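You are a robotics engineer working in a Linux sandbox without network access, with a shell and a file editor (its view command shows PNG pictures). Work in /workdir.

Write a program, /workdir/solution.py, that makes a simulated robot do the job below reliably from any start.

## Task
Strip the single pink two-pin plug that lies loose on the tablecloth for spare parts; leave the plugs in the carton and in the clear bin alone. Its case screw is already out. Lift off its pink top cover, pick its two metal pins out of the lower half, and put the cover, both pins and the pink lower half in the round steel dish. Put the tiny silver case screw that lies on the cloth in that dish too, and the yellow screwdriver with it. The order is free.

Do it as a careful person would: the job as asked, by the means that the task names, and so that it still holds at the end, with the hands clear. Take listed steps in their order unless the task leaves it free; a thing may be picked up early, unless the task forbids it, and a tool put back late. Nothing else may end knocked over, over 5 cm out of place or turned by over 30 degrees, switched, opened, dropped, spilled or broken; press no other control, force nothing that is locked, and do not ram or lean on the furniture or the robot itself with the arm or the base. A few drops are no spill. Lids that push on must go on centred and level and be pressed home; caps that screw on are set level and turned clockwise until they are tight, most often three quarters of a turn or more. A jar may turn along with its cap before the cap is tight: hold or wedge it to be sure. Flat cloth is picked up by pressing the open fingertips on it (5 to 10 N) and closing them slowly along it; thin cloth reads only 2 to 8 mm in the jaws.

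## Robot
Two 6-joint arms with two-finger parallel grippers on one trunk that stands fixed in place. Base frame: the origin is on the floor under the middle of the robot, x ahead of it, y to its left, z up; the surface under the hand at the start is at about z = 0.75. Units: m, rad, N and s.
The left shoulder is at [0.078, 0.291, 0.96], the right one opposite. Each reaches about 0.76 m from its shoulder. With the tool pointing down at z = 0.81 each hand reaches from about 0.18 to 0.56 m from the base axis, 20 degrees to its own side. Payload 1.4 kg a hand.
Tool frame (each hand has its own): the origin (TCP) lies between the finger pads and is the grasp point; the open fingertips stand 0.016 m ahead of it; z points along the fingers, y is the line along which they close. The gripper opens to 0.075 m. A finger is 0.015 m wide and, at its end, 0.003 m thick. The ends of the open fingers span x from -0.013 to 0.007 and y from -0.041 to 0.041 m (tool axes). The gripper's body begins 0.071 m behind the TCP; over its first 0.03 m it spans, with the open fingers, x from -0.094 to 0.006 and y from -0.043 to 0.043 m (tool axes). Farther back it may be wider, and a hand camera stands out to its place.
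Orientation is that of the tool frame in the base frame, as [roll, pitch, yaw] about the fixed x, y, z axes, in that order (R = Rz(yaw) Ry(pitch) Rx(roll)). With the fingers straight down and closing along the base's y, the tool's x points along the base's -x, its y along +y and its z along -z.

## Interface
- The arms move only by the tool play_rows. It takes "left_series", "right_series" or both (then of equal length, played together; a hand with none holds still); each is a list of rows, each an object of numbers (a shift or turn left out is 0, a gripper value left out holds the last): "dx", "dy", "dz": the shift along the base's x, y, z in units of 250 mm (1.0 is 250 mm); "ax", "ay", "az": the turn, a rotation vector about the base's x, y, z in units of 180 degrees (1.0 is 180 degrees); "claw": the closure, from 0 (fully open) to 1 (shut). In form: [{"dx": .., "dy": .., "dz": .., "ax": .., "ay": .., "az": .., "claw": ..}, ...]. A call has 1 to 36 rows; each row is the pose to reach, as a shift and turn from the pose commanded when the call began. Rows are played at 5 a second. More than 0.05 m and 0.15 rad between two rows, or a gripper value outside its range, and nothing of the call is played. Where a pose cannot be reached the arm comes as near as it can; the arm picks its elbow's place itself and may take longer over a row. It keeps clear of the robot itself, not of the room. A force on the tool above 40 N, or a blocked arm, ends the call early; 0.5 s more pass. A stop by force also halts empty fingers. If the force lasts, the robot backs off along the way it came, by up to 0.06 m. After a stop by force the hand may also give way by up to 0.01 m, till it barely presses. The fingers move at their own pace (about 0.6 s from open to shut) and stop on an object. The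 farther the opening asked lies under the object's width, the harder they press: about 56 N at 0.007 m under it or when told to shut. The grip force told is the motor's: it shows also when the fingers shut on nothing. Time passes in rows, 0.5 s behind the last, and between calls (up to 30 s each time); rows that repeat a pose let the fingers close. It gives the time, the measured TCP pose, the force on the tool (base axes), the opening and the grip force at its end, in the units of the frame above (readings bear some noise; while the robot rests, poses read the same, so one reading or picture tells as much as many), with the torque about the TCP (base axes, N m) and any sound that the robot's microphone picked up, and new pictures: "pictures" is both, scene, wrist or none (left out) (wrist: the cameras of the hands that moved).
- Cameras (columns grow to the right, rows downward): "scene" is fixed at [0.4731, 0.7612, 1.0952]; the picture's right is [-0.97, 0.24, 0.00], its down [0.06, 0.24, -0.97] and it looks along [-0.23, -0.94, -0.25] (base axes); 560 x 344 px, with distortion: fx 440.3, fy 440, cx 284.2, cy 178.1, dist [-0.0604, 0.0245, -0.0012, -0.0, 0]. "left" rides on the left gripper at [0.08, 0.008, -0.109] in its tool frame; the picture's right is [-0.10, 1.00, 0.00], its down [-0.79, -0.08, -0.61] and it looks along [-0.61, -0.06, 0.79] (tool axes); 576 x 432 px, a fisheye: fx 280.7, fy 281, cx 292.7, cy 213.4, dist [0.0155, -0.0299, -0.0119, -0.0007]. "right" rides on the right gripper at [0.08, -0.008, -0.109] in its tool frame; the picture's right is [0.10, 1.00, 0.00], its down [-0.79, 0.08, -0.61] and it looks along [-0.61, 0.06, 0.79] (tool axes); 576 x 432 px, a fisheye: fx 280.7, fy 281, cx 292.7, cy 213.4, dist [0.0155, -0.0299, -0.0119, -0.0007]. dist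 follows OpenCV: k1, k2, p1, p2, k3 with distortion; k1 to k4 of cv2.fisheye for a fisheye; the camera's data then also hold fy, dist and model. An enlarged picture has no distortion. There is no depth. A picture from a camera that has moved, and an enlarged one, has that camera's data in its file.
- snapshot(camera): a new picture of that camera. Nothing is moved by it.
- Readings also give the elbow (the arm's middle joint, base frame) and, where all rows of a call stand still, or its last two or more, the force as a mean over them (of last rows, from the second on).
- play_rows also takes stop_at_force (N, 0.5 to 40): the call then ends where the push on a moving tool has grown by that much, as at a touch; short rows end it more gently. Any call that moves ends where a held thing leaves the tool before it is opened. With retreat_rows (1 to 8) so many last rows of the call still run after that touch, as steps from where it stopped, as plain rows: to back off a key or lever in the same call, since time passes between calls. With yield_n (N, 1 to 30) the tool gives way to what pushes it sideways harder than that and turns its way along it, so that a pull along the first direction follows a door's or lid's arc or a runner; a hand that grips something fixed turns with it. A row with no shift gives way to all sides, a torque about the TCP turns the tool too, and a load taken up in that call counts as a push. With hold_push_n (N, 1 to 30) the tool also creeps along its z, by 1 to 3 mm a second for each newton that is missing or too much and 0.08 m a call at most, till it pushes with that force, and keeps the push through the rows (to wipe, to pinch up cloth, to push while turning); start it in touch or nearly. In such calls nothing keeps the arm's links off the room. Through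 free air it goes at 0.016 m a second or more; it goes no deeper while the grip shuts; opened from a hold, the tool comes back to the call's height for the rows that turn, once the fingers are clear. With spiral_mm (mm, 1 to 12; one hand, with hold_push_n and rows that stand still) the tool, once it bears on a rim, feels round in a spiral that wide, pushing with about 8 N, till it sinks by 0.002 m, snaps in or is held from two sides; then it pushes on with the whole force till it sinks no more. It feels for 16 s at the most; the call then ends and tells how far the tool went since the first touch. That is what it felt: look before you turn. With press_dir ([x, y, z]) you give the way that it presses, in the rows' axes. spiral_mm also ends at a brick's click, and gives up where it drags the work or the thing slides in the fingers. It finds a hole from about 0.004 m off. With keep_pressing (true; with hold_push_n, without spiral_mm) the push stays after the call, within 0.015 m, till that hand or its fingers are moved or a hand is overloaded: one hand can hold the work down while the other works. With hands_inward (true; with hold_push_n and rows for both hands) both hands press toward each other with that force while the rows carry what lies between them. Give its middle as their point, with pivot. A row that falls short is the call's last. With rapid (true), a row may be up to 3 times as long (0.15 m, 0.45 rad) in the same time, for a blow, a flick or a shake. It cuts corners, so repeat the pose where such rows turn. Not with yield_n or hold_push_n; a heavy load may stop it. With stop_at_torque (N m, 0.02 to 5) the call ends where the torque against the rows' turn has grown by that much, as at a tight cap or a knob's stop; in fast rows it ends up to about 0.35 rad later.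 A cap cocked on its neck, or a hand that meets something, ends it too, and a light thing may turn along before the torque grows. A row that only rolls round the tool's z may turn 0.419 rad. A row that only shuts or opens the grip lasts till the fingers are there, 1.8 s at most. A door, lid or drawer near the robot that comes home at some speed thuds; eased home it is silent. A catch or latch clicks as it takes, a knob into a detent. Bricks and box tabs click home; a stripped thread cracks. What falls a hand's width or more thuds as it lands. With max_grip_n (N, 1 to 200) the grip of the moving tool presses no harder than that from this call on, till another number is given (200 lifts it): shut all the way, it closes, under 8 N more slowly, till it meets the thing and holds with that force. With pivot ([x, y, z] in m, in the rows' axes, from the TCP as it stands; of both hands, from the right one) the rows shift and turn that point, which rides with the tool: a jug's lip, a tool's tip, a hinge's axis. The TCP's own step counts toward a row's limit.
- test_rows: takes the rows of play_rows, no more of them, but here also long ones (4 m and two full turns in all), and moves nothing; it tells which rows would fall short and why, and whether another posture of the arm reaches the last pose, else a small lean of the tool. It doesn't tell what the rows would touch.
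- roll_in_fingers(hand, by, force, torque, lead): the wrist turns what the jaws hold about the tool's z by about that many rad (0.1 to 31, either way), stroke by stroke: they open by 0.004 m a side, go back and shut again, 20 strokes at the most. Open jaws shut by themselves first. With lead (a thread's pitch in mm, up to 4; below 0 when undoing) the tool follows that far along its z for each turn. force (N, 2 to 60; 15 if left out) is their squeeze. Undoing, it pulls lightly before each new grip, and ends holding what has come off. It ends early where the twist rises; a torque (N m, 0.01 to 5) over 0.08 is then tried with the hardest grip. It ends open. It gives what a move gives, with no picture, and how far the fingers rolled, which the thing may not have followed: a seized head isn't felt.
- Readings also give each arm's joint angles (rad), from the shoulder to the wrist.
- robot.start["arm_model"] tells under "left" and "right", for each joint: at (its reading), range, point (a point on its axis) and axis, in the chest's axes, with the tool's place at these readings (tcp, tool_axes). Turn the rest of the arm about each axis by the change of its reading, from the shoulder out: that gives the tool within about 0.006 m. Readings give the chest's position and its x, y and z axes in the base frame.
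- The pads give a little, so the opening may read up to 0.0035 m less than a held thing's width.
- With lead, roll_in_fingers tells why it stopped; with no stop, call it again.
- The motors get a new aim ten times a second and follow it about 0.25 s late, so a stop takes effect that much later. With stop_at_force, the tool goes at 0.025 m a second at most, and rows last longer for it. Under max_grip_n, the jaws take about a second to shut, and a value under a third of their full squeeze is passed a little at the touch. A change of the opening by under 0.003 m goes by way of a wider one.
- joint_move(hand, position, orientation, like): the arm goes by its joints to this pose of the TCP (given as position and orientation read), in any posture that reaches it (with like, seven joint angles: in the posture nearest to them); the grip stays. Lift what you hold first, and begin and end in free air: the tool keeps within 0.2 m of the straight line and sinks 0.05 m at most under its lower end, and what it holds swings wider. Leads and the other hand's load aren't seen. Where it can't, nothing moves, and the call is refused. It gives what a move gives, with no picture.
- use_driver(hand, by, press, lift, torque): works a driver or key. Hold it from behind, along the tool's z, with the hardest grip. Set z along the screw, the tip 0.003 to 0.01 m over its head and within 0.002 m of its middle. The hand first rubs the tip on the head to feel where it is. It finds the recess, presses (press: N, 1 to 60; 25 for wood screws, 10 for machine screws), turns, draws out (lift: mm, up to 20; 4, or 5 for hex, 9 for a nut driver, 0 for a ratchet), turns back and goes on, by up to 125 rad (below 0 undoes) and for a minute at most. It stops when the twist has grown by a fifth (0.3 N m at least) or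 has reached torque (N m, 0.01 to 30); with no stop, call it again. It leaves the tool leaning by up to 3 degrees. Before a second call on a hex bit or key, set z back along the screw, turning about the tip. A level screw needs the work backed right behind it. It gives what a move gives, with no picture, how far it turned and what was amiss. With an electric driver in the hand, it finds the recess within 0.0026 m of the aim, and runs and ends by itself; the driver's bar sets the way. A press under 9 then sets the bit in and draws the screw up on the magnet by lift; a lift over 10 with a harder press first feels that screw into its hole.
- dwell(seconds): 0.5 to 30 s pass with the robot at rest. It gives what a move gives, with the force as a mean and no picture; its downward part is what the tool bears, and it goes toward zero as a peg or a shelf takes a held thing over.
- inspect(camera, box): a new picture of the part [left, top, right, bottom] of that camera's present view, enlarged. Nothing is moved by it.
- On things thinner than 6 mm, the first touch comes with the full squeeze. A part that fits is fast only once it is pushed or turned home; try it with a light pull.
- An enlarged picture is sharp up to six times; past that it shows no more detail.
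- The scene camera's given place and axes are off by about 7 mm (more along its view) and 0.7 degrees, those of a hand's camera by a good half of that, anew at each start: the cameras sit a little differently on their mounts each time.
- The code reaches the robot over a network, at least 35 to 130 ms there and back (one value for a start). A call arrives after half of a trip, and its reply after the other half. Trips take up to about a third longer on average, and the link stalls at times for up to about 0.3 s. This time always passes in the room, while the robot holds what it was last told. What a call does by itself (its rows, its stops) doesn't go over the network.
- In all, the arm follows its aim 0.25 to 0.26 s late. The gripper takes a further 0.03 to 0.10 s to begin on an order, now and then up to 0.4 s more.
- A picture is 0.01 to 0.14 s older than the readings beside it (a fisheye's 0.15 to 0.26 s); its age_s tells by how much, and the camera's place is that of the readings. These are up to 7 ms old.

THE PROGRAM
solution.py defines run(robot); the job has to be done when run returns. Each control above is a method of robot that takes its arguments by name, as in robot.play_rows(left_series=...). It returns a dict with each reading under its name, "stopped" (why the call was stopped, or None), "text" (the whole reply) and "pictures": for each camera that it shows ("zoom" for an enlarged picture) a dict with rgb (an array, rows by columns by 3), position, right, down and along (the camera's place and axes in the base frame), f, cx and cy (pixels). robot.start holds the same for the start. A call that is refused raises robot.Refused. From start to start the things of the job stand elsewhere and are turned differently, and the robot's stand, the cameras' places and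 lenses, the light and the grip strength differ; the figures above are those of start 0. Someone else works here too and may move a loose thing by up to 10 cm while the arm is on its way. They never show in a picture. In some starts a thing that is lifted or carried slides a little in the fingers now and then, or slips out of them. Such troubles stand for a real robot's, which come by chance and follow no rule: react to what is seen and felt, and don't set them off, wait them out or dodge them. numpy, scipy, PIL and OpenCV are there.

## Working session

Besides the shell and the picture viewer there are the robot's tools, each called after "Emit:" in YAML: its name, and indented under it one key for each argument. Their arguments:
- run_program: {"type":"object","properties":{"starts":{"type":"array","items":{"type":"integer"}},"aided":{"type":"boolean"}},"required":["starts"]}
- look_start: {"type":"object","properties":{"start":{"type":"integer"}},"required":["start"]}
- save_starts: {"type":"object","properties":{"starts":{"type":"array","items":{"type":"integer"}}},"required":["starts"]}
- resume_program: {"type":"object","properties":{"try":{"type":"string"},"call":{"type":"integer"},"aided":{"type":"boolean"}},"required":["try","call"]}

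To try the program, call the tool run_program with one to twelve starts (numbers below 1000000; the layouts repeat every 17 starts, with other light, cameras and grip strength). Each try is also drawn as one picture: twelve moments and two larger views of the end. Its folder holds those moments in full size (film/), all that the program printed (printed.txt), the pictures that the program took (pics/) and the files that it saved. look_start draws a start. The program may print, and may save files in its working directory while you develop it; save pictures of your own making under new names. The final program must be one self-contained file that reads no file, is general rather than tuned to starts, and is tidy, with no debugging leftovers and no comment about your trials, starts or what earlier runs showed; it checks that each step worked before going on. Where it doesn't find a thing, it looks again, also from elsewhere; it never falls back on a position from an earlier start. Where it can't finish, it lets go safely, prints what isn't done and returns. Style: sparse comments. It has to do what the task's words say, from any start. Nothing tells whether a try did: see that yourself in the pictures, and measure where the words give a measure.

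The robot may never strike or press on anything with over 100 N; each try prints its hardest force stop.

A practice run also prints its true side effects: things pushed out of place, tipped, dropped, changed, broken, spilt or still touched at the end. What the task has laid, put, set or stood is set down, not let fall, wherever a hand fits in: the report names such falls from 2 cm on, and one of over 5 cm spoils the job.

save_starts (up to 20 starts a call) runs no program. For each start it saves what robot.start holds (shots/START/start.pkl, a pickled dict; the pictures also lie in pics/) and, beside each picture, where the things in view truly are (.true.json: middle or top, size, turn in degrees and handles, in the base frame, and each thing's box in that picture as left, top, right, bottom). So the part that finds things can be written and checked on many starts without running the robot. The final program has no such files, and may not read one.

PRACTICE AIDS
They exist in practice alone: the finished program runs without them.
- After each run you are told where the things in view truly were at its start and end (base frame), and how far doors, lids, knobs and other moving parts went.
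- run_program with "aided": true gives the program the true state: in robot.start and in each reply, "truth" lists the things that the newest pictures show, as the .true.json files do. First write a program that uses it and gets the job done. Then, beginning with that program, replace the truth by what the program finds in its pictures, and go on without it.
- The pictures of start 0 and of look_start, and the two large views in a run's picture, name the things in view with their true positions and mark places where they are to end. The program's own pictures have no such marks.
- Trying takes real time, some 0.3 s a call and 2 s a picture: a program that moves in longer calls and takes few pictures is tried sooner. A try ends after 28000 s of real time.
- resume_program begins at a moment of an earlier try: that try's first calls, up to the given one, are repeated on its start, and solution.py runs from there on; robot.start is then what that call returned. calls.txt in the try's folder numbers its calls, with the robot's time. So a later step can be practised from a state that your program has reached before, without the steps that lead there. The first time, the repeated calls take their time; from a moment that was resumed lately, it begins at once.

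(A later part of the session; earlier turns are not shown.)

View /workdir/pics/m_scene1.png

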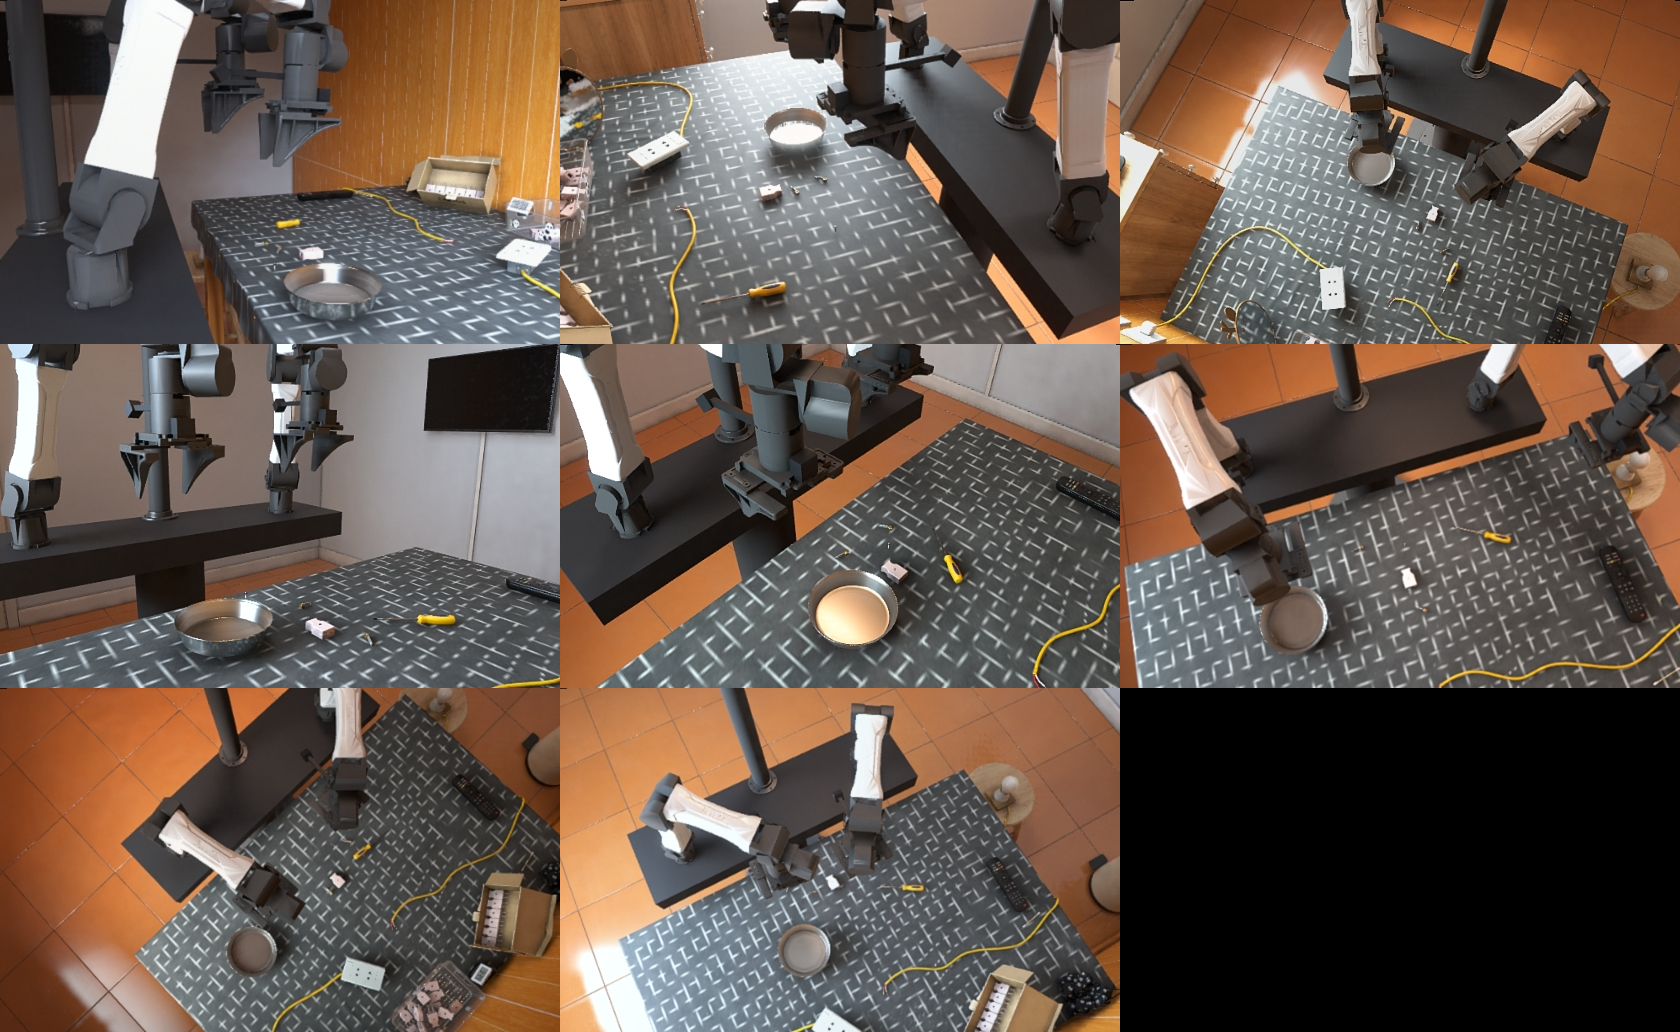

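```bash
cd /workdir; cat > solution.py <<'EOF'
import numpy as np, cv2, json, pickle
from scipy.spatial.transform import Rotation as Rot

def project(cam, P):
    d = np.asarray(P, float) - cam['position']
    x, y, z = d @ cam['right'], d @ cam['down'], d @ cam['along']
    if cam.get('model') == 'fisheye':
        r = np.hypot(x, y); th = np.arctan2(r, z); k = cam['dist']
        td = th * (1 + k[0]*th**2 + k[1]*th**4 + k[2]*th**6 + k[3]*th**8)
        return np.array([cam['cx'] + cam['f']*td*x/r, cam['cy'] + cam['fy']*td*y/r])
    return np.array([cam['cx'] + cam['f']*x/z, cam['cy'] + cam['f']*y/z])

def run(robot):
    r = robot.start
    print(r.get('truth'))
    print([m for m in dir(robot) if not m.startswith('__')])
    T = {t['name']: t for t in r['truth']} if isinstance(r['truth'], list) else None
    plug = np.array(T['plug cover']['centre'])
    p = np.array(r['right_position'])
    goal = plug + [-0.03, 0, 0.07]
    d = goal - p
    n = 10
    rows = [dict(dx=d[0]*4*(i+1)/n, dy=d[1]*4*(i+1)/n, dz=d[2]*4*(i+1)/n) for i in range(n)]
    lrows = [dict(dy=0.1*4*(i+1)/n) for i in range(n)]
    r = robot.play_rows(right_series=rows + rows[-1:]*3, left_series=lrows + lrows[-1:]*3, pictures='both')
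    print(r['text']); print(r['truth'])
    cam = r['pictures']['right']
    u = project(cam, plug)
    for h in (48, 96):
        z = robot.inspect(camera='right', box=[int(u[0]-h), int(u[1]-h*.75), int(u[0]+h), int(u[1]+h*.75)])
        print(z['text']); print({k: (v.shape if k == 'rgb' else v) for k, v in z['pictures']['zoom'].items()}); print(z.get('truth'))
    cam = r['pictures']['scene']
    for t in r['truth']:
        if 'centre' in t and t['name'] in ('plug cover', 'plug pin', 'case screw'):
            u = project(cam, t['centre']); h = 30
            z = robot.inspect(camera='scene', box=[int(u[0]-h), int(u[1]-h*.75), int(u[0]+h), int(u[1]+h*.75)])
            print(z['text']); print({k: (v.shape if k == 'rgb' else v) for k, v in z['pictures']['zoom'].items()})
    z = robot.inspect(camera='scene', box=[280, 245, 320, 285])
    print(z['text'], z['truth'])
EOF
```

```text
(no output)
```

Emit:
run_program:
  starts: [0]
  aided: true

```text
start 0: the program ran to its end; ended at 4 s after 8 calls; force stops 0; side effects: none; picture: runs/002_start0/film.png
truly, at the start (base frame, m): plug cover middle [0.449, 0.014, 0.762], turned -90.0 degrees; parts dish top [0.418, -0.151, 0.764], turned -167.0 degrees; plug pin middle [0.564, -0.075, 0.754], turned 134.0 degrees; plug pin middle [0.52, 0.038, 0.754], turned -160.0 degrees; upper-row plug middle [0.449, 0.014, 0.754], turned -90.0 degrees; yellow screwdriver middle [0.398, 0.188, 0.759], turned -155.0 degrees; steel parts dish middle [0.418, -0.151, 0.771], turned -167.0 degrees; remote control middle [0.579, 0.42, 0.761], turned -92.0 degrees
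truly, at the end (base frame, m): plug cover middle [0.449, 0.014, 0.762], turned -90.0 degrees; parts dish top [0.418, -0.151, 0.764], turned -167.0 degrees; plug pin middle [0.564, -0.075, 0.754], turned 134.0 degrees; plug pin middle [0.52, 0.038, 0.754], turned -160.0 degrees; upper-row plug middle [0.449, 0.014, 0.754], turned -90.0 degrees; case screw middle [0.265, 0.064, 0.757], turned 149.0 degrees; yellow screwdriver middle [0.398, 0.188, 0.759], turned -155.0 degrees; steel parts dish middle [0.418, -0.151, 0.771], turned -167.0 degrees; socket box middle [0.7, -0.242, 0.769], turned -62.0 degrees; remote control middle [0.579, 0.42, 0.761], turned -92.0 degrees; wide carton flap middle [0.801, 0.251, 0.841], turned to 214.0 degrees (shut 0.0, open 120.0)
truly, parts that move: wide carton flap turns from 0 (shut) to 120 (open) degrees: 214 at the start, 214 to 214 on the way, 214 at the end; terminal screw turns from 720 (shut) to 0 (open) degrees: 0 at the start, 0 to 0 on the way, 0 at the end; terminal screw turns from 720 (shut) to 0 (open) degrees: 0 at the start, 0 to 0 on the way, 0 at the end; terminal screw turns from 720 (shut) to 0 (open) degrees: 0 at the start, 0 to 0 on the way, 0 at the end
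 its own
{'position': array([0.4731, 0.7612, 1.0952]), 'right': array([-0.9711,  0.2388,  0.    ]), 'down': array([ 0.0594,  0.2416, -0.9686]), 'along': array([-0.2313, -0.9405, -0.2488]), 'f': 3288.4, 'cx': 1404.9, 'cy': -345.0, 'age_s': 0.041, 'rgb': (344, 560, 3)}
7.45 times; it has an f, cx and cy of its own
{'position': array([0.4731, 0.7612, 1.0952]), 'right': array([-0.9711,  0.2388,  0.    ]), 'down': array([ 0.0594,  0.2416, -0.9686]), 'along': array([-0.2313, -0.9405, -0.2488]), 'f': 3282.4, 'cx': 1244.6, 'cy': -524.7, 'age_s': 0.031, 'rgb': (344, 560, 3)}
7.57 times; it has an f, cx and cy of its own
{'position': array([0.4731, 0.7612, 1.0952]), 'right': array([-0.9711,  0.2388,  0.    ]), 'down': array([ 0.0594,  0.2416, -0.9686]), 'along': array([-0.2313, -0.9405, -0.2488]), 'f': 3331.3, 'cx': 129.2, 'cy': -446.8, 'age_s': 0.034, 'rgb': (344, 560, 3)}
8.50 times; it has an f, cx and cy of its own [{'name': 'plug cover', 'centre': [0.449, 0.014, 0.762], 'size': [0.028, 0.043, 0.008], 'yaw': -90.0, 'tilt': 0, 'foot_top_z': [0.758, 0.766]}, {'name': 'parts dish', 'top': [0.418, -0.151, 0.764], 'size': [0.094, 0.094], 'yaw': -167.0}, {'name': 'plug pin', 'centre': [0.564, -0.075, 0.754], 'size': [0.006, 0.029, 0.009], 'yaw': 134.0, 'tilt': 7, 'foot_top_z': [0.747, 0.76]}, {'name': 'plug pin', 'centre': [0.52, 0.038, 0.754], 'size': [0.006, 0.029, 0.009], 'yaw': -160.0, 'tilt': 7, 'foot_top_z': [0.747, 0.76]}, {'name': 'upper-row plug', 'centre': [0.449, 0.014, 0.754], 'size': [0.028, 0.043, 0.008], 'yaw': -90.0, 'tilt': 0, 'foot_top_z': [0.75, 0.758]}, {'name': 'case screw', 'centre': [0.265, 0.064, 0.757], 'size': [0.005, 0.005, 0.015], 'yaw': 149.0, 'tilt': 0, 'foot_top_z': [0.75, 0.765]}, {'name': 'yellow screwdriver', 'centre': [0.398, 0.188, 0.759], 'size':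 [0.141, 0.017, 0.017], 'yaw': -155.0, 'tilt': 0, 'foot_top_z': [0.75, 0.767]}, {'name': 'steel parts dish', 'centre': [0.418, -0.151, 0.771], 'size': [0.15, 0.146, 0.042], 'yaw': -167.0, 'tilt': 0, 'foot_top_z': [0.75, 0.792]}, {'name': 'socket box', 'centre': [0.7, -0.242, 0.769], 'size': [0.069, 0.118, 0.038], 'yaw': -62.0, 'tilt': 0, 'foot_top_z': [0.75, 0.788]}, {'name': 'remote control', 'centre': [0.579, 0.42, 0.761], 'size': [0.044, 0.188, 0.022], 'yaw': -92.0, 'tilt': 0, 'foot_top_z': [0.75, 0.772]}, {'name': 'wide carton flap', 'centre': [0.801, 0.251, 0.841], 'moves': 'turns', 'axis': [-0.53, -0.34, -0.77], 'pivot': [0.774, 0.208, 0.81], 'now': 214.0, 'shut_open': [0.0, 120.0]}]
```

```bash
cd /workdir; ls -R runs | head -60; cat runs/002_start0/calls.txt; cut -c1-600 runs/002_start0/printed.txt
```

```text
runs:
002_start0

runs/002_start0:
calls.txt
film
film.png
pics
printed.txt
solution.py

runs/002_start0/film:
00_0s.png
01_0s.png
02_0s.png
03_3s.png
04_3s.png
05_3s.png
06_3s.png
07_3s.png
08_3s.png
09_4s.png
10_4s.png
11_4s.png

runs/002_start0/pics:
000_left.json
000_left.png
000_right.json
000_right.png
000_scene.json
000_scene.png
001_left.json
001_left.png
001_right.json
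001_right.png
001_scene.json
001_scene.png
002_zoom.json
002_zoom.png
003_zoom.json
003_zoom.png
004_zoom.json
004_zoom.png
005_zoom.json
005_zoom.png
006_zoom.json
006_zoom.png
007_zoom.json
007_zoom.png
008_zoom.json
008_zoom.png
1 3.2 s play_rows
2 3.3 s inspect
3 3.4 s inspect
4 3.5 s inspect
5 3.6 s inspect
6 3.7 s inspect
7 3.7 s inspect
8 3.8 s inspect
[{'name': 'plug cover', 'centre': [0.449, 0.014, 0.762], 'size': [0.028, 0.043, 0.008], 'yaw': -90.0, 'tilt': 0, 'foot_top_z': [0.758, 0.766]}, {'name': 'parts dish', 'top': [0.418, -0.151, 0.764], 'size': [0.094, 0.094], 'yaw': -167.0}, {'name': 'plug pin', 'centre': [0.564, -0.075, 0.754], 'size': [0.006, 0.029, 0.009], 'yaw': 134.0, 'tilt': 7, 'foot_top_z': [0.747, 0.76]}, {'name': 'plug pin', 'centre': [0.52, 0.038, 0.754], 'size': [0.006, 0.029, 0.009], 'yaw': -160.0, 'tilt': 7, 'foot_top_z': [0.747, 0.76]}, {'name': 'upper-row plug', 'centre': [0.449, 0.014, 0.754], 'size': [0.028, 0.043
['Refused', '_answer', '_n', 'start']
t: 3.2
left_position: [0.2971, 0.2552, 0.983]
left_orientation: [-3.14, -0.004, -3.14]
left_force: [4.1, -2.0, 2.2]
left_mean force: [3.85, -1.52, 1.74]
left_wrist_torque: [0.04, -0.01, 0.08]
left_gripper_width: 0.0752
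left_grip_force: 0.0
left_joint angles: [0.157, 0.049, 0.0, 1.763, 1.332, 1.569, 0.159]
left_elbow: [0.0921, 0.2938, 1.2253]
right_position: [0.4232, 0.0157, 0.8399]
right_orientation: [3.122, 0.011, -3.133]
right_force: [0.6, -1.0, 1.3]
right_mean force: [-2.42, -2.92, 0.77]
right_wrist_torque: [-0.01, 0.03, 0.05]
right_gripper_width: 0.0749
right_grip_force: 0.1
right_joint angles: [0.658, 1.127, 0.0, 0.653, 1.342, 1.562, 0.649]
right_elbow: [0.2666, -0.1429, 1.0704]
left joints allow a turn about the tool's z of: [2.269, -1.92]
right joints allow a turn about the tool's z of: [1.396, -2.793]
chest position: [-0.0002, 0.0, 0.9602]
chest axes: [[1.0, 0.0, 0.0], [0.0, 1.0, 0.0], [0.0, 0.0, 1.0]]
[{'name': 'plug cover', 'centre': [0.449, 0.014, 0.762], 'size': [0.028, 0.043, 0.008], 'yaw': -90.0, 'tilt': 0, 'foot_top_z': [0.758, 0.766]}, {'name': 'parts dish', 'top': [0.418, -0.151, 0.764], 'size': [0.094, 0.094], 'yaw': -167.0}, {'name': 'plug pin', 'centre': [0.564, -0.075, 0.754], 'size': [0.006, 0.029, 0.009], 'yaw': 134.0, 'tilt': 7, 'foot_top_z': [0.747, 0.76]}, {'name': 'plug pin', 'centre': [0.52, 0.038, 0.754], 'size': [0.006, 0.029, 0.009], 'yaw': -160.0, 'tilt': 7, 'foot_top_z': [0.747, 0.76]}, {'name': 'upper-row plug', 'centre': [0.449, 0.014, 0.754], 'size': [0.028, 0.043
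5.79 times; it has an f, cx and cy of its own
{'position': array([0.3418, 0.0043, 0.9478]), 'right': array([-0.1053,  0.9943,  0.017 ]), 'down': array([0.7788, 0.0719, 0.6232]), 'along': array([ 0.6184,  0.0789, -0.7819]), 'f': 1624.7, 'cx': 328.6, 'cy': 541.7, 'age_s': 0.169, 'rgb': (576, 576, 3)}
[{'name': 'plug cover', 'centre': [0.449, 0.014, 0.762], 'size': [0.028, 0.043, 0.008], 'yaw': -90.0, 'tilt': 0, 'foot_top_z': [0.758, 0.766]}, {'name': 'parts dish', 'top': [0.418, -0.151, 0.764], 'size': [0.094, 0.094], 'yaw': -167.0}, {'name': 'plug pin', 'centre': [0.564, -0.075, 0.754], 'size': [0.006, 0.029, 0.009], 'yaw': 134.0, 'tilt': 7, 'foot_top_z': [0.747, 0.76]}, {'name': 'plug pin', 'centre': [0.52, 0.038, 0.754], 'size': [0.006, 0.029, 0.009], 'yaw': -160.0, 'tilt': 7, 'foot_top_z': [0.747, 0.76]}, {'name': 'upper-row plug', 'centre': [0.449, 0.014, 0.754], 'size': [0.028, 0.043
2.71 times; it has an f, cx and cy of its own
{'position': array([0.3418, 0.0043, 0.9478]), 'right': array([-0.1053,  0.9943,  0.017 ]), 'down': array([0.7788, 0.0719, 0.6232]), 'along': array([ 0.6184,  0.0789, -0.7819]), 'f': 762.0, 'cx': 309.7, 'cy': 417.9, 'age_s': 0.182, 'rgb': (576, 576, 3)}
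[{'name': 'plug cover', 'centre': [0.449, 0.014, 0.762], 'size': [0.028, 0.043, 0.008], 'yaw': -90.0, 'tilt': 0, 'foot_top_z': [0.758, 0.766]}, {'name': 'parts dish', 'top': [0.418, -0.151, 0.764], 'size': [0.094, 0.094], 'yaw': -167.0}, {'name': 'plug pin', 'centre': [0.564, -0.075, 0.754], 'size': [0.006, 0.029, 0.009], 'yaw': 134.0, 'tilt': 7, 'foot_top_z': [0.747, 0.76]}, {'name': 'plug pin', 'centre': [0.52, 0.038, 0.754], 'size': [0.006, 0.029, 0.009], 'yaw': -160.0, 'tilt': 7, 'foot_top_z': [0.747, 0.76]}, {'name': 'upper-row plug', 'centre': [0.449, 0.014, 0.754], 'size': [0.028, 0.043
7.51 times; it has an f, cx and cy of its own
{'position': array([0.4731, 0.7612, 1.0952]), 'right': array([-0.9711,  0.2388,  0.    ]), 'down': array([ 0.0594,  0.2416, -0.9686]), 'along': array([-0.2313, -0.9405, -0.2488]), 'f': 3306.6, 'cx': 938.6, 'cy': -413.6, 'age_s': 0.018, 'rgb': (344, 560, 3)}
7.47 times; it has an f, cx and cy of its own
{'position': array([0.4731, 0.7612, 1.0952]), 'right': array([-0.9711,  0.2388,  0.    ]), 'down': array([ 0.0594,  0.2416, -0.9686]), 'along': array([-0.2313, -0.9405, -0.2488]), 'f': 3288.4, 'cx': 1404.9, 'cy': -345.0, 'age_s': 0.041, 'rgb': (344, 560, 3)}
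7.45 times; it has an f, cx and cy of its own
{'position': array([0.4731, 0.7612, 1.0952]), 'right': array([-0.9711,  0.2388,  0.    ]), 'down': array([ 0.0594,  0.2416, -0.9686]), 'along': array([-0.2313, -0.9405, -0.2488]), 'f': 3282.4, 'cx': 1244.6, 'cy': -524.7, 'age_s': 0.031, 'rgb': (344, 560, 3)}
7.57 times; it has an f, cx and cy of its own
{'position': array([0.4731, 0.7612, 1.0952]), 'right': array([-0.9711,  0.2388,  0.    ]), 'down': array([ 0.0594,  0.2416, -0.9686]), 'along': array([-0.2313, -0.9405, -0.2488]), 'f': 3331.3, 'cx': 129.2, 'cy': -446.8, 'age_s': 0.034, 'rgb': (344, 560, 3)}
8.50 times; it has an f, cx and cy of its own [{'name': 'plug cover', 'centre': [0.449, 0.014, 0.762], 'size': [0.028, 0.043, 0.008], 'yaw': -90.0, 'tilt': 0, 'foot_top_z': [0.758, 0.766]}, {'name': 'parts dish', 'top': [0.418, -0.151, 0.764], 'size': [0.094, 0.094], 'yaw': -167.0}, {'name': 'plug pin', 'centre': [0.564, -0.075, 0.754], 'size': [0.006, 0.029, 0.009], 'yaw': 134.0, 'tilt': 7, 'foot_top_z': [0.747, 0.76]}, {'name': 'plug pin', 'centre': [0.52, 0.038, 0.754], 'size': [0.006, 0.029, 0.009], 'yaw': -160.0, 'tilt': 7, 'foot_top_z': [0.747, 0.76]}, {'name': 'upper-row plug', 'centre'
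```

```bash
cd /workdir; cat > mont.py <<'EOF'
import sys
from PIL import Image, ImageDraw
def mont(files, out, cols=3, cell=None):
    ims=[Image.open(f).convert('RGB') for f in files]
    if cell:
        ims=[im.resize((cell,int(im.size[1]*cell/im.size[0])), Image.LANCZOS) for im in ims]
    w=max(i.size[0] for i in ims); h=max(i.size[1] for i in ims)
    rows=(len(ims)+cols-1)//cols
    M=Image.new('RGB',(cols*w,rows*h))
    d=ImageDraw.Draw(M)
    for i,im in enumerate(ims):
        M.paste(im,((i%cols)*w,(i//cols)*h))
        d.text(((i%cols)*w+3,(i//cols)*h+3), '/'.join(files[i].split('/')[-3:]).replace('pics/',''), fill=(0,255,0))
    M.save(out)
if __name__=='__main__':
    mont(sys.argv[4:], sys.argv[1], int(sys.argv[2]), int(sys.argv[3]) or None)
EOF
P=runs/002_start0/pics; python3 mont.py pics/a.png 3 0 $P/001_right.png $P/002_zoom.png $P/003_zoom.png $P/004_zoom.png $P/005_zoom.png $P/006_zoom.png $P/007_zoom.png $P/008_zoom.png $P/001_scene.png
```

```text
(no output)
```

View /workdir/pics/a.png

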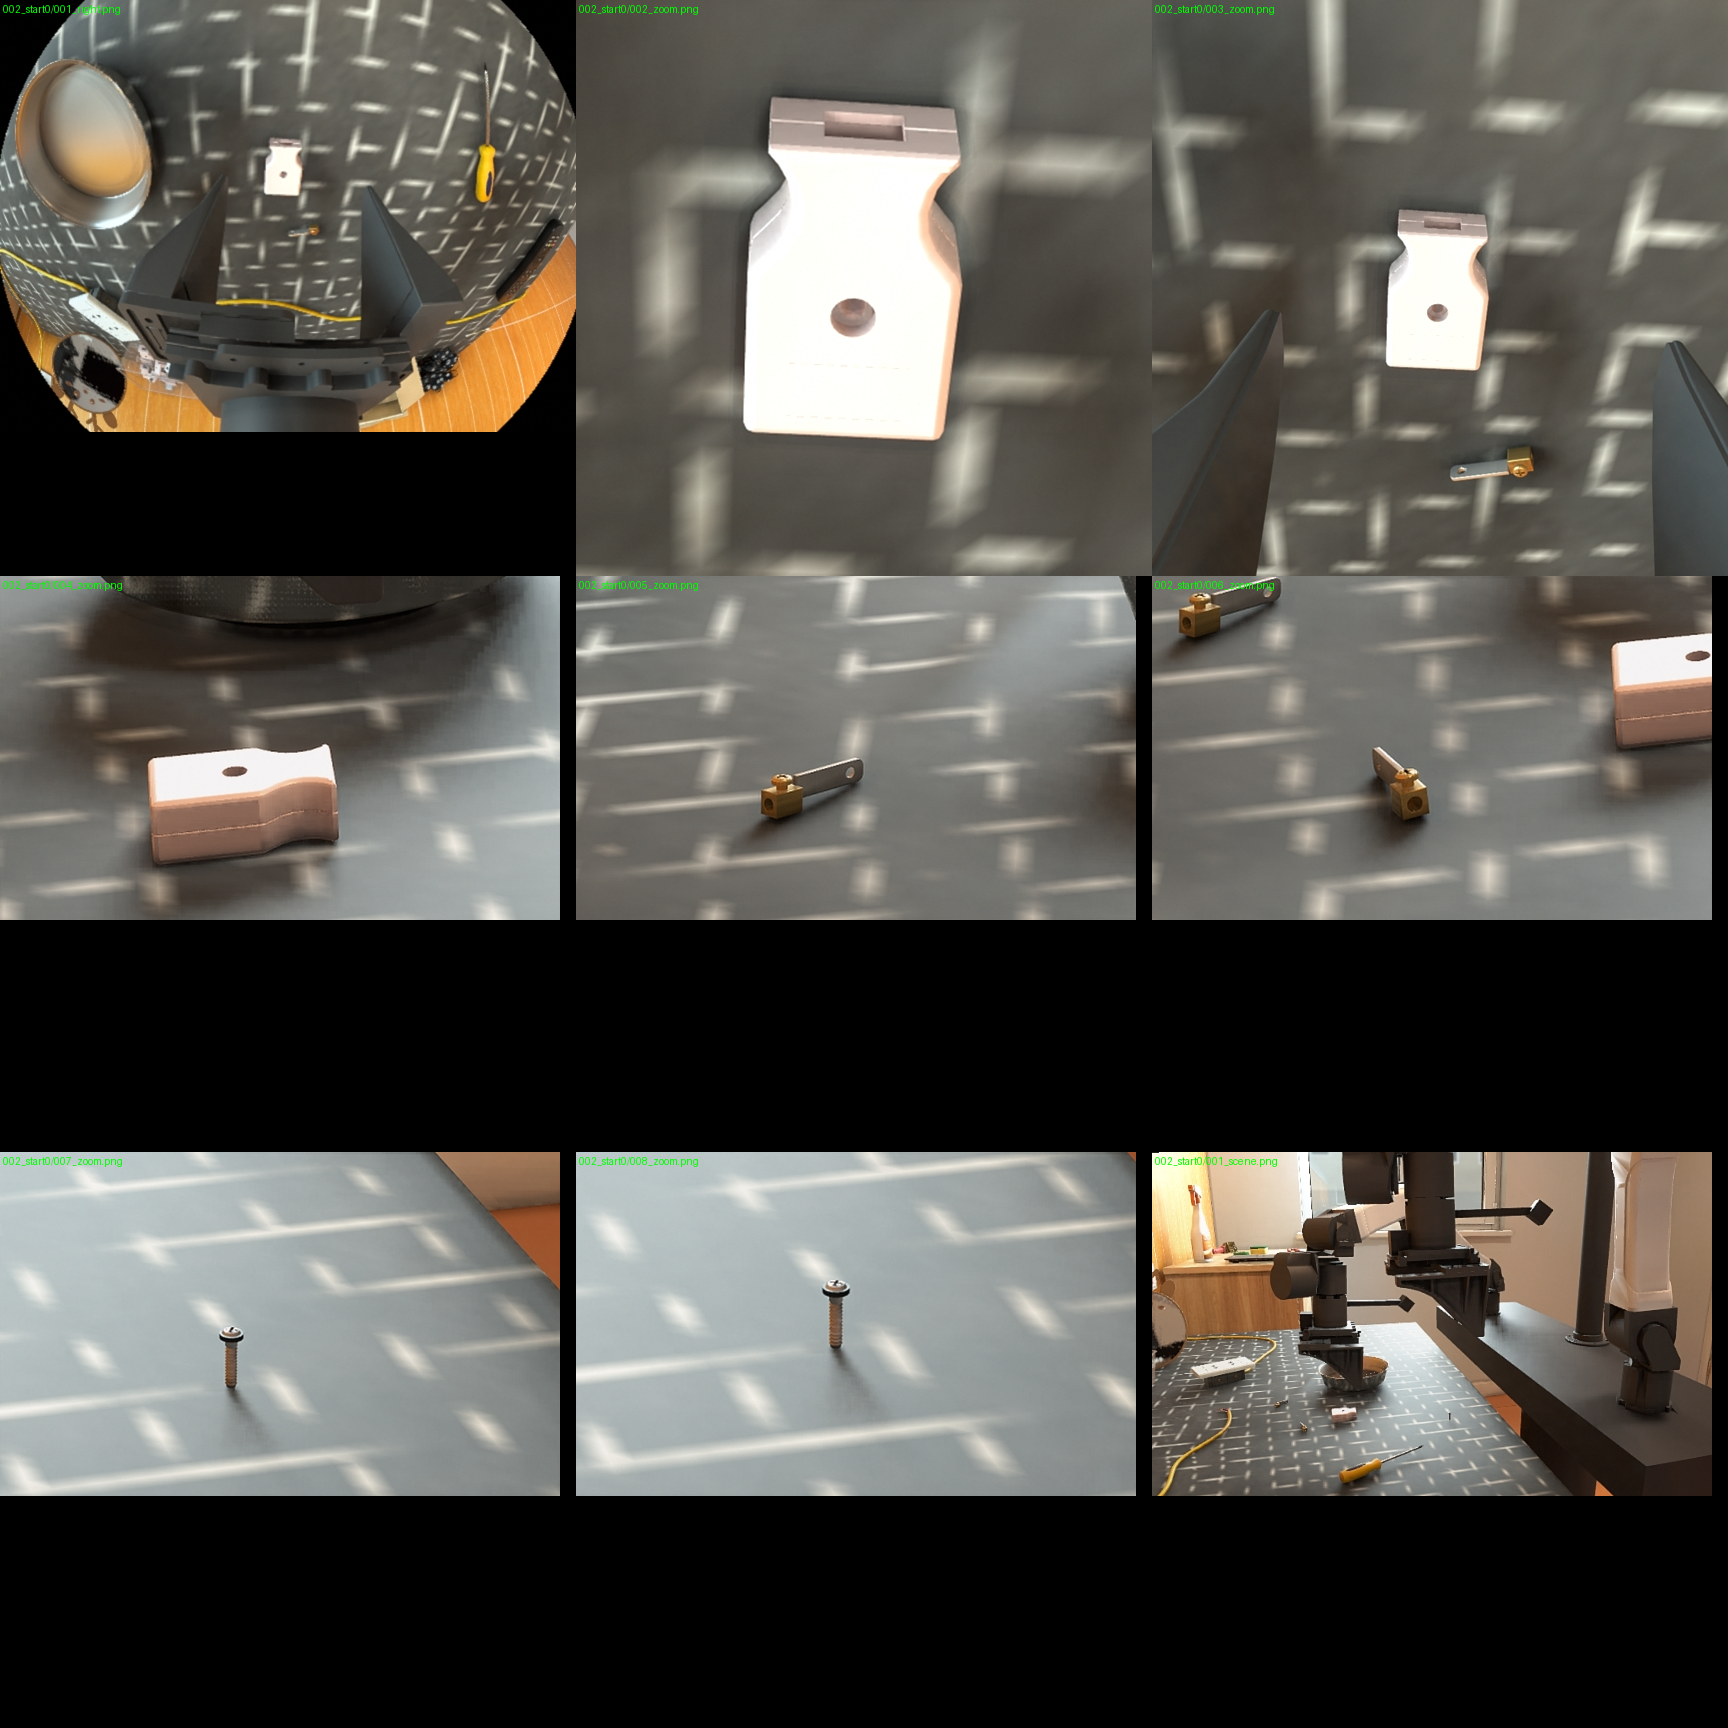

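```bash
cd /workdir
cat > geo.py <<'EOF'
import numpy as np, cv2, json
from scipy.spatial.transform import Rotation as Rot
def load(path):
    c=json.load(open(path.replace('.png','.json')))
    for k in ('position','right','down','along'): c[k]=np.array(c[k],float)
    c['rgb']=cv2.imread(path)[:,:,::-1].copy()
    return c
def camR(c):
    R=np.stack([c['right'],c['down'],c['along']],1)
    u,_,v=np.linalg.svd(R); return u@v
def pix(c,d):
    x,y,z=d[...,0],d[...,1],d[...,2]
    fy=c.get('fy',c['f'])
    if c.get('model')=='fisheye':
        r=np.hypot(x,y)+1e-12; th=np.arctan2(r,z); k=c['dist']
        td=th*(1+k[0]*th**2+k[1]*th**4+k[2]*th**6+k[3]*th**8)
        td=np.where(th>1.3,5,td)
        return np.stack([c['cx']+c['f']*td*x/r,c['cy']+fy*td*y/r],-1)
    z=np.maximum(z,1e-6); a,b=x/z,y/z
    if c.get('model')=='radial':
        k=c['dist']; r2=np.minimum(a*a+b*b,2); g=1+k[0]*r2+k[1]*r2*r2+k[4]*r2**3
        a,b=a*g+2*k[2]*a*b+k[3]*(r2+2*a*a), b*g+k[2]*(r2+2*b*b)+2*k[3]*a*b
    return np.stack([c['cx']+c['f']*a,c['cy']+fy*b],-1)
def project(c,P):
    return pix(c,(np.asarray(P,float)-c['position'])@camR(c))
def ortho(c,x0,x1,y0,y1,res,z=0.75):
    xs=np.arange(x1,x0,-res); ys=np.arange(y1,y0,-res)
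    X,Y=np.meshgrid(xs,ys,indexing='ij')
    u=project(c,np.stack([X,Y,np.full_like(X,z)],-1)).astype(np.float32)
    return cv2.remap(c['rgb'],u[...,0],u[...,1],cv2.INTER_CUBIC)
def save(p,im): cv2.imwrite(p,im[:,:,::-1] if im.ndim==3 else im)
EOF
python3 -c "
from geo import *
a=ortho(load('shots/11/pics/000_scene.png'),0.15,0.95,-0.55,0.6,0.0008)
b=ortho(load('shots/3/pics/000_right.png'),0.15,0.65,-0.55,0.6,0.0008)
save('pics/a.png',np.vstack([a,b]))
"
```

```text
(no output)
```

View /workdir/pics/a.png

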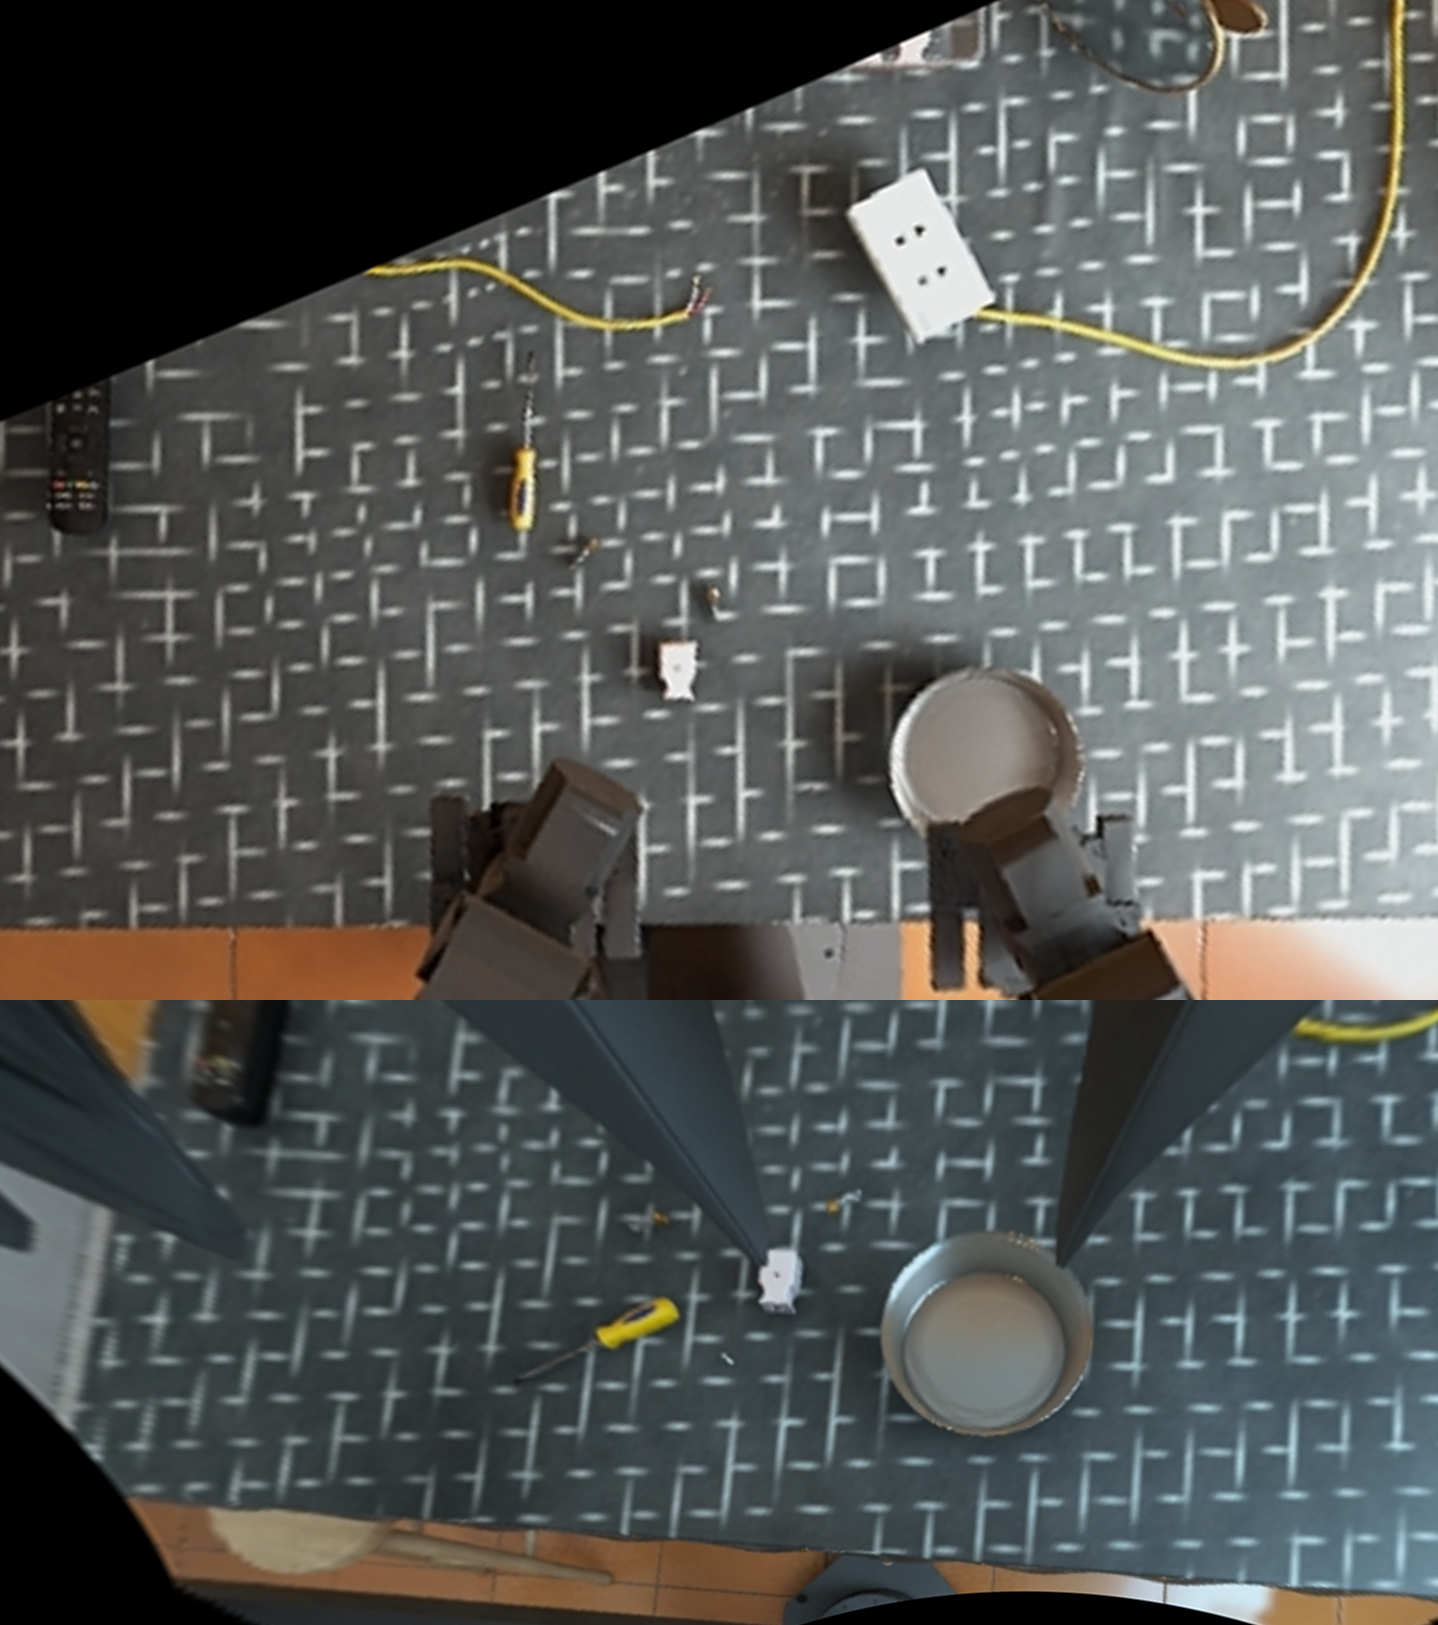

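```bash
cd /workdir; cat > solution.py <<'EOF'
import numpy as np, cv2, json, pickle
from scipy.spatial.transform import Rotation as Rot

DOWN = np.diag([-1., 1, -1])
def run(robot):
    r = robot.start
    log = []
    cmd = {h: [np.array(r[h+'_position']), Rot.from_euler('xyz', r[h+'_orientation']).as_matrix()] for h in ('left', 'right')}
    def go(h, p, R, pictures='none', hold=1, claw=None, step=0.03):
        p0, R0 = cmd[h]
        d = np.array(p) - p0; w = Rot.from_matrix(R @ R0.T).as_rotvec()
        n = int(max(1, np.ceil(np.linalg.norm(d)/step), np.ceil(np.linalg.norm(w)/0.12)))
        rows = []
        for i in list(range(1, n+1)) + [n]*hold:
            a = d*4*i/n; b = w/np.pi*i/n
            row = dict(dx=a[0], dy=a[1], dz=a[2], ax=b[0], ay=b[1], az=b[2])
            if claw is not None: row['claw'] = claw
            rows.append(row)
        r = robot.play_rows(**{h+'_series': rows}, pictures=pictures)
        cmd[h] = [np.array(p), R]
        log.append(dict(h=h, p=np.array(p), R=R, r=r))
        if r['stopped']: print(r['text'])
        return r
    def ori(yaw, tilt=0):
        return Rot.from_euler('z', yaw, degrees=True).as_matrix() @ Rot.from_euler('y', -tilt, degrees=True).as_matrix() @ DOWN
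    for h, s in (('right', -1), ('left', 1)):
        o = 'left' if h == 'right' else 'right'
        go(o, [0.25, -s*0.33, 0.98], ori(0))
        for p, yaw, tilt in [([0.3, s*0.2, 0.95], 0, 0), ([0.4, s*0.1, 0.95], 0, 0), ([0.45, s*0.2, 0.95], 0, -15), ([0.35, s*0.0, 0.95], 0, -20), ([0.35, s*0.05, 0.88], -s*60, 0),
                ([0.42, s*0.05, 0.86], s*40, 0), ([0.45, 0, 0.84], 0, 0), ([0.5, 0, 0.84], 0, 15), ([0.55, -s*0.05, 0.84], -s*30, 30), ([0.42, 0.03*s, 0.84], -s*90, 0), ([0.3, 0.03*s, 0.84], -s*30, 0), ([0.3, 0.03*s, 0.80], 0, 0),
                ([0.3, 0.3*s, 0.84], 0, 0), ([0.45, 0.3*s, 0.84], s*40, 0), ([0.45, 0.3*s, 0.84], -s*60, 0), ([0.40, 0.05*s, 0.84], 0, 0)]:
            go(h, p, ori(yaw, tilt), 'wrist')
        p = np.array([0.40, 0.05*s, 0.84])
        for ax in range(3):
            for k in [1]*6 + [-1]*10 + [1]*4:
                p[ax] += 0.003*k
                go(h, p.copy(), ori(0), hold=0)
    pickle.dump(dict(log=log, start=robot.start), open('log.pkl', 'wb'))
EOF
```

```text
(no output)
```

Emit:
run_program:
  starts: [0,3]
  aided: true

```text
start 0: the program ran to its end; ended at 171 s after 154 calls; force stops 0; side effects: none; picture: runs/003_start0/film.png
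truly, at the start (base frame, m): plug cover middle [0.449, 0.014, 0.762], turned -90.0 degrees; parts dish top [0.418, -0.151, 0.764], turned -167.0 degrees; plug pin middle [0.564, -0.075, 0.754], turned 134.0 degrees; plug pin middle [0.52, 0.038, 0.754], turned -160.0 degrees; upper-row plug middle [0.449, 0.014, 0.754], turned -90.0 degrees; yellow screwdriver middle [0.398, 0.188, 0.759], turned -155.0 degrees; steel parts dish middle [0.418, -0.151, 0.771], turned -167.0 degrees; remote control middle [0.579, 0.42, 0.761], turned -92.0 degrees
truly, at the end (base frame, m): plug cover middle [0.449, 0.014, 0.762], turned -90.0 degrees; parts dish top [0.415, -0.142, 0.764], turned -151.0 degrees; plug pin middle [0.564, -0.075, 0.754], turned 134.0 degrees; plug pin middle [0.52, 0.038, 0.754], turned -160.0 degrees; upper-row plug middle [0.449, 0.014, 0.754], turned -90.0 degrees; case screw middle [0.265, 0.064, 0.757], turned 149.0 degrees; yellow screwdriver middle [0.398, 0.188, 0.759], turned -155.0 degrees; steel parts dish middle [0.415, -0.142, 0.771], turned -151.0 degrees; remote control middle [0.579, 0.42, 0.761], turned -92.0 degrees; volume down key middle [0.584, 0.433, 0.772], slid to -0.0 (shut 0.0, open 0.001); wide carton flap middle [0.801, 0.251, 0.841], turned to 214.0 degrees (shut 0.0, open 120.0); carton lock tab middle [0.823, 0.12, 0.803], turned to 165.0 degrees (shut 0.0, open 120.0); test lamp lead middle [0.612, 0.439, 0.634]; new pink plug middle [0.831, 0.221, 0.803], turned -58.0 degrees; new pink plug middle [0.847, 0.196, 0.803], turned -58.0 degrees; new pink plug middle [0.862, 0.172, 0.803], turned -58.0 degrees
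truly, parts that move: terminal screw turns from 720 (shut) to 0 (open) degrees: 0 at the start, 0 to 0 on the way, 0 at the end; carton lock tab turns from 0 (shut) to 120 (open) degrees: 165 at the start, 165 to 165 on the way, 165 at the end; previous channel key slides from 0 (shut) to 1 (open) mm: -0 at the start, -0 to -0 on the way, -0 at the end; narrow carton flap turns from 0 (shut) to 120 (open) degrees: 103 at the start, 103 to 103 on the way, 103 at the end; terminal screw turns from 720 (shut) to 0 (open) degrees: 0 at the start, 0 to 0 on the way, 0 at the end; red wire root turns from -90 (shut) to 90 (open) degrees: -0 at the start, -0 to -0 on the way, -0 at the end; terminal screw turns from 720 (shut) to 0 (open) degrees: 0 at the start, 0 to 0 on the way, 0 at the end; red wire turns from -90 (shut) to 90 (open) degrees: -0 at the start, -0 to -0 on the way, -0 at the end

start 3: the program ran to its end; ended at 171 s after 154 calls; force stops 0; side effects: none; picture: runs/003_start3/film.png
truly, at the start (base frame, m): plug cover middle [0.429, 0.0, 0.762], turned -90.0 degrees; parts dish top [0.381, -0.166, 0.764], turned -165.0 degrees; plug pin middle [0.501, -0.044, 0.754], turned -148.0 degrees; plug pin middle [0.473, 0.115, 0.754], turned 21.0 degrees; upper-row plug middle [0.429, 0.0, 0.754], turned -90.0 degrees; yellow screwdriver middle [0.366, 0.145, 0.759], turned 120.0 degrees; steel parts dish middle [0.381, -0.166, 0.771], turned -165.0 degrees
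truly, at the end (base frame, m): plug cover middle [0.429, 0.0, 0.762], turned -90.0 degrees; parts dish top [0.381, -0.166, 0.764], turned -165.0 degrees; plug pin middle [0.501, -0.044, 0.754], turned -148.0 degrees; plug pin middle [0.473, 0.115, 0.754], turned 21.0 degrees; upper-row plug middle [0.429, 0.0, 0.754], turned -90.0 degrees; case screw middle [0.363, 0.036, 0.757], turned 113.0 degrees; yellow screwdriver middle [0.366, 0.145, 0.759], turned 120.0 degrees; steel parts dish middle [0.381, -0.166, 0.771], turned -165.0 degrees; remote control middle [0.629, 0.47, 0.761], turned -92.0 degrees; carton lock tab middle [0.873, 0.17, 0.803], turned to 165.0 degrees (shut 0.0, open 120.0); wide carton flap middle [0.851, 0.301, 0.841], turned to 214.0 degrees (shut 0.0, open 120.0)
truly, parts that move: terminal screw turns from 720 (shut) to 0 (open) degrees: 0 at the start, 0 to 0 on the way, 0 at the end; terminal screw turns from 720 (shut) to 0 (open) degrees: 0 at the start, 0 to 0 on the way, 0 at the end; terminal screw turns from 720 (shut) to 0 (open) degrees: 0 at the start, 0 to 0 on the way, 0 at the end; carton lock tab turns from 0 (shut) to 120 (open) degrees: 165 at the start, 165 to 165 on the way, 165 at the end; narrow carton flap turns from 0 (shut) to 120 (open) degrees: 103 at the start, 103 to 103 on the way, 103 at the end; red wire root turns from -90 (shut) to 90 (open) degrees: -0 at the start, -0 to -0 on the way, -0 at the end; white wire root turns from -90 (shut) to 90 (open) degrees: 0 at the start, 0 to 0 on the way, 0 at the end; red wire turns from -90 (shut) to 90 (open) degrees: -0 at the start, -0 to -0 on the way, -0 at the end
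```

```bash
ls /workdir/runs/*
```

```text
/workdir/runs/002_start0:
calls.txt
film
film.png
pics
printed.txt
solution.py

/workdir/runs/003_start0:
calls.txt
film
film.png
log.pkl
pics
printed.txt
solution.py

/workdir/runs/003_start3:
calls.txt
film
film.png
log.pkl
pics
printed.txt
solution.py
```

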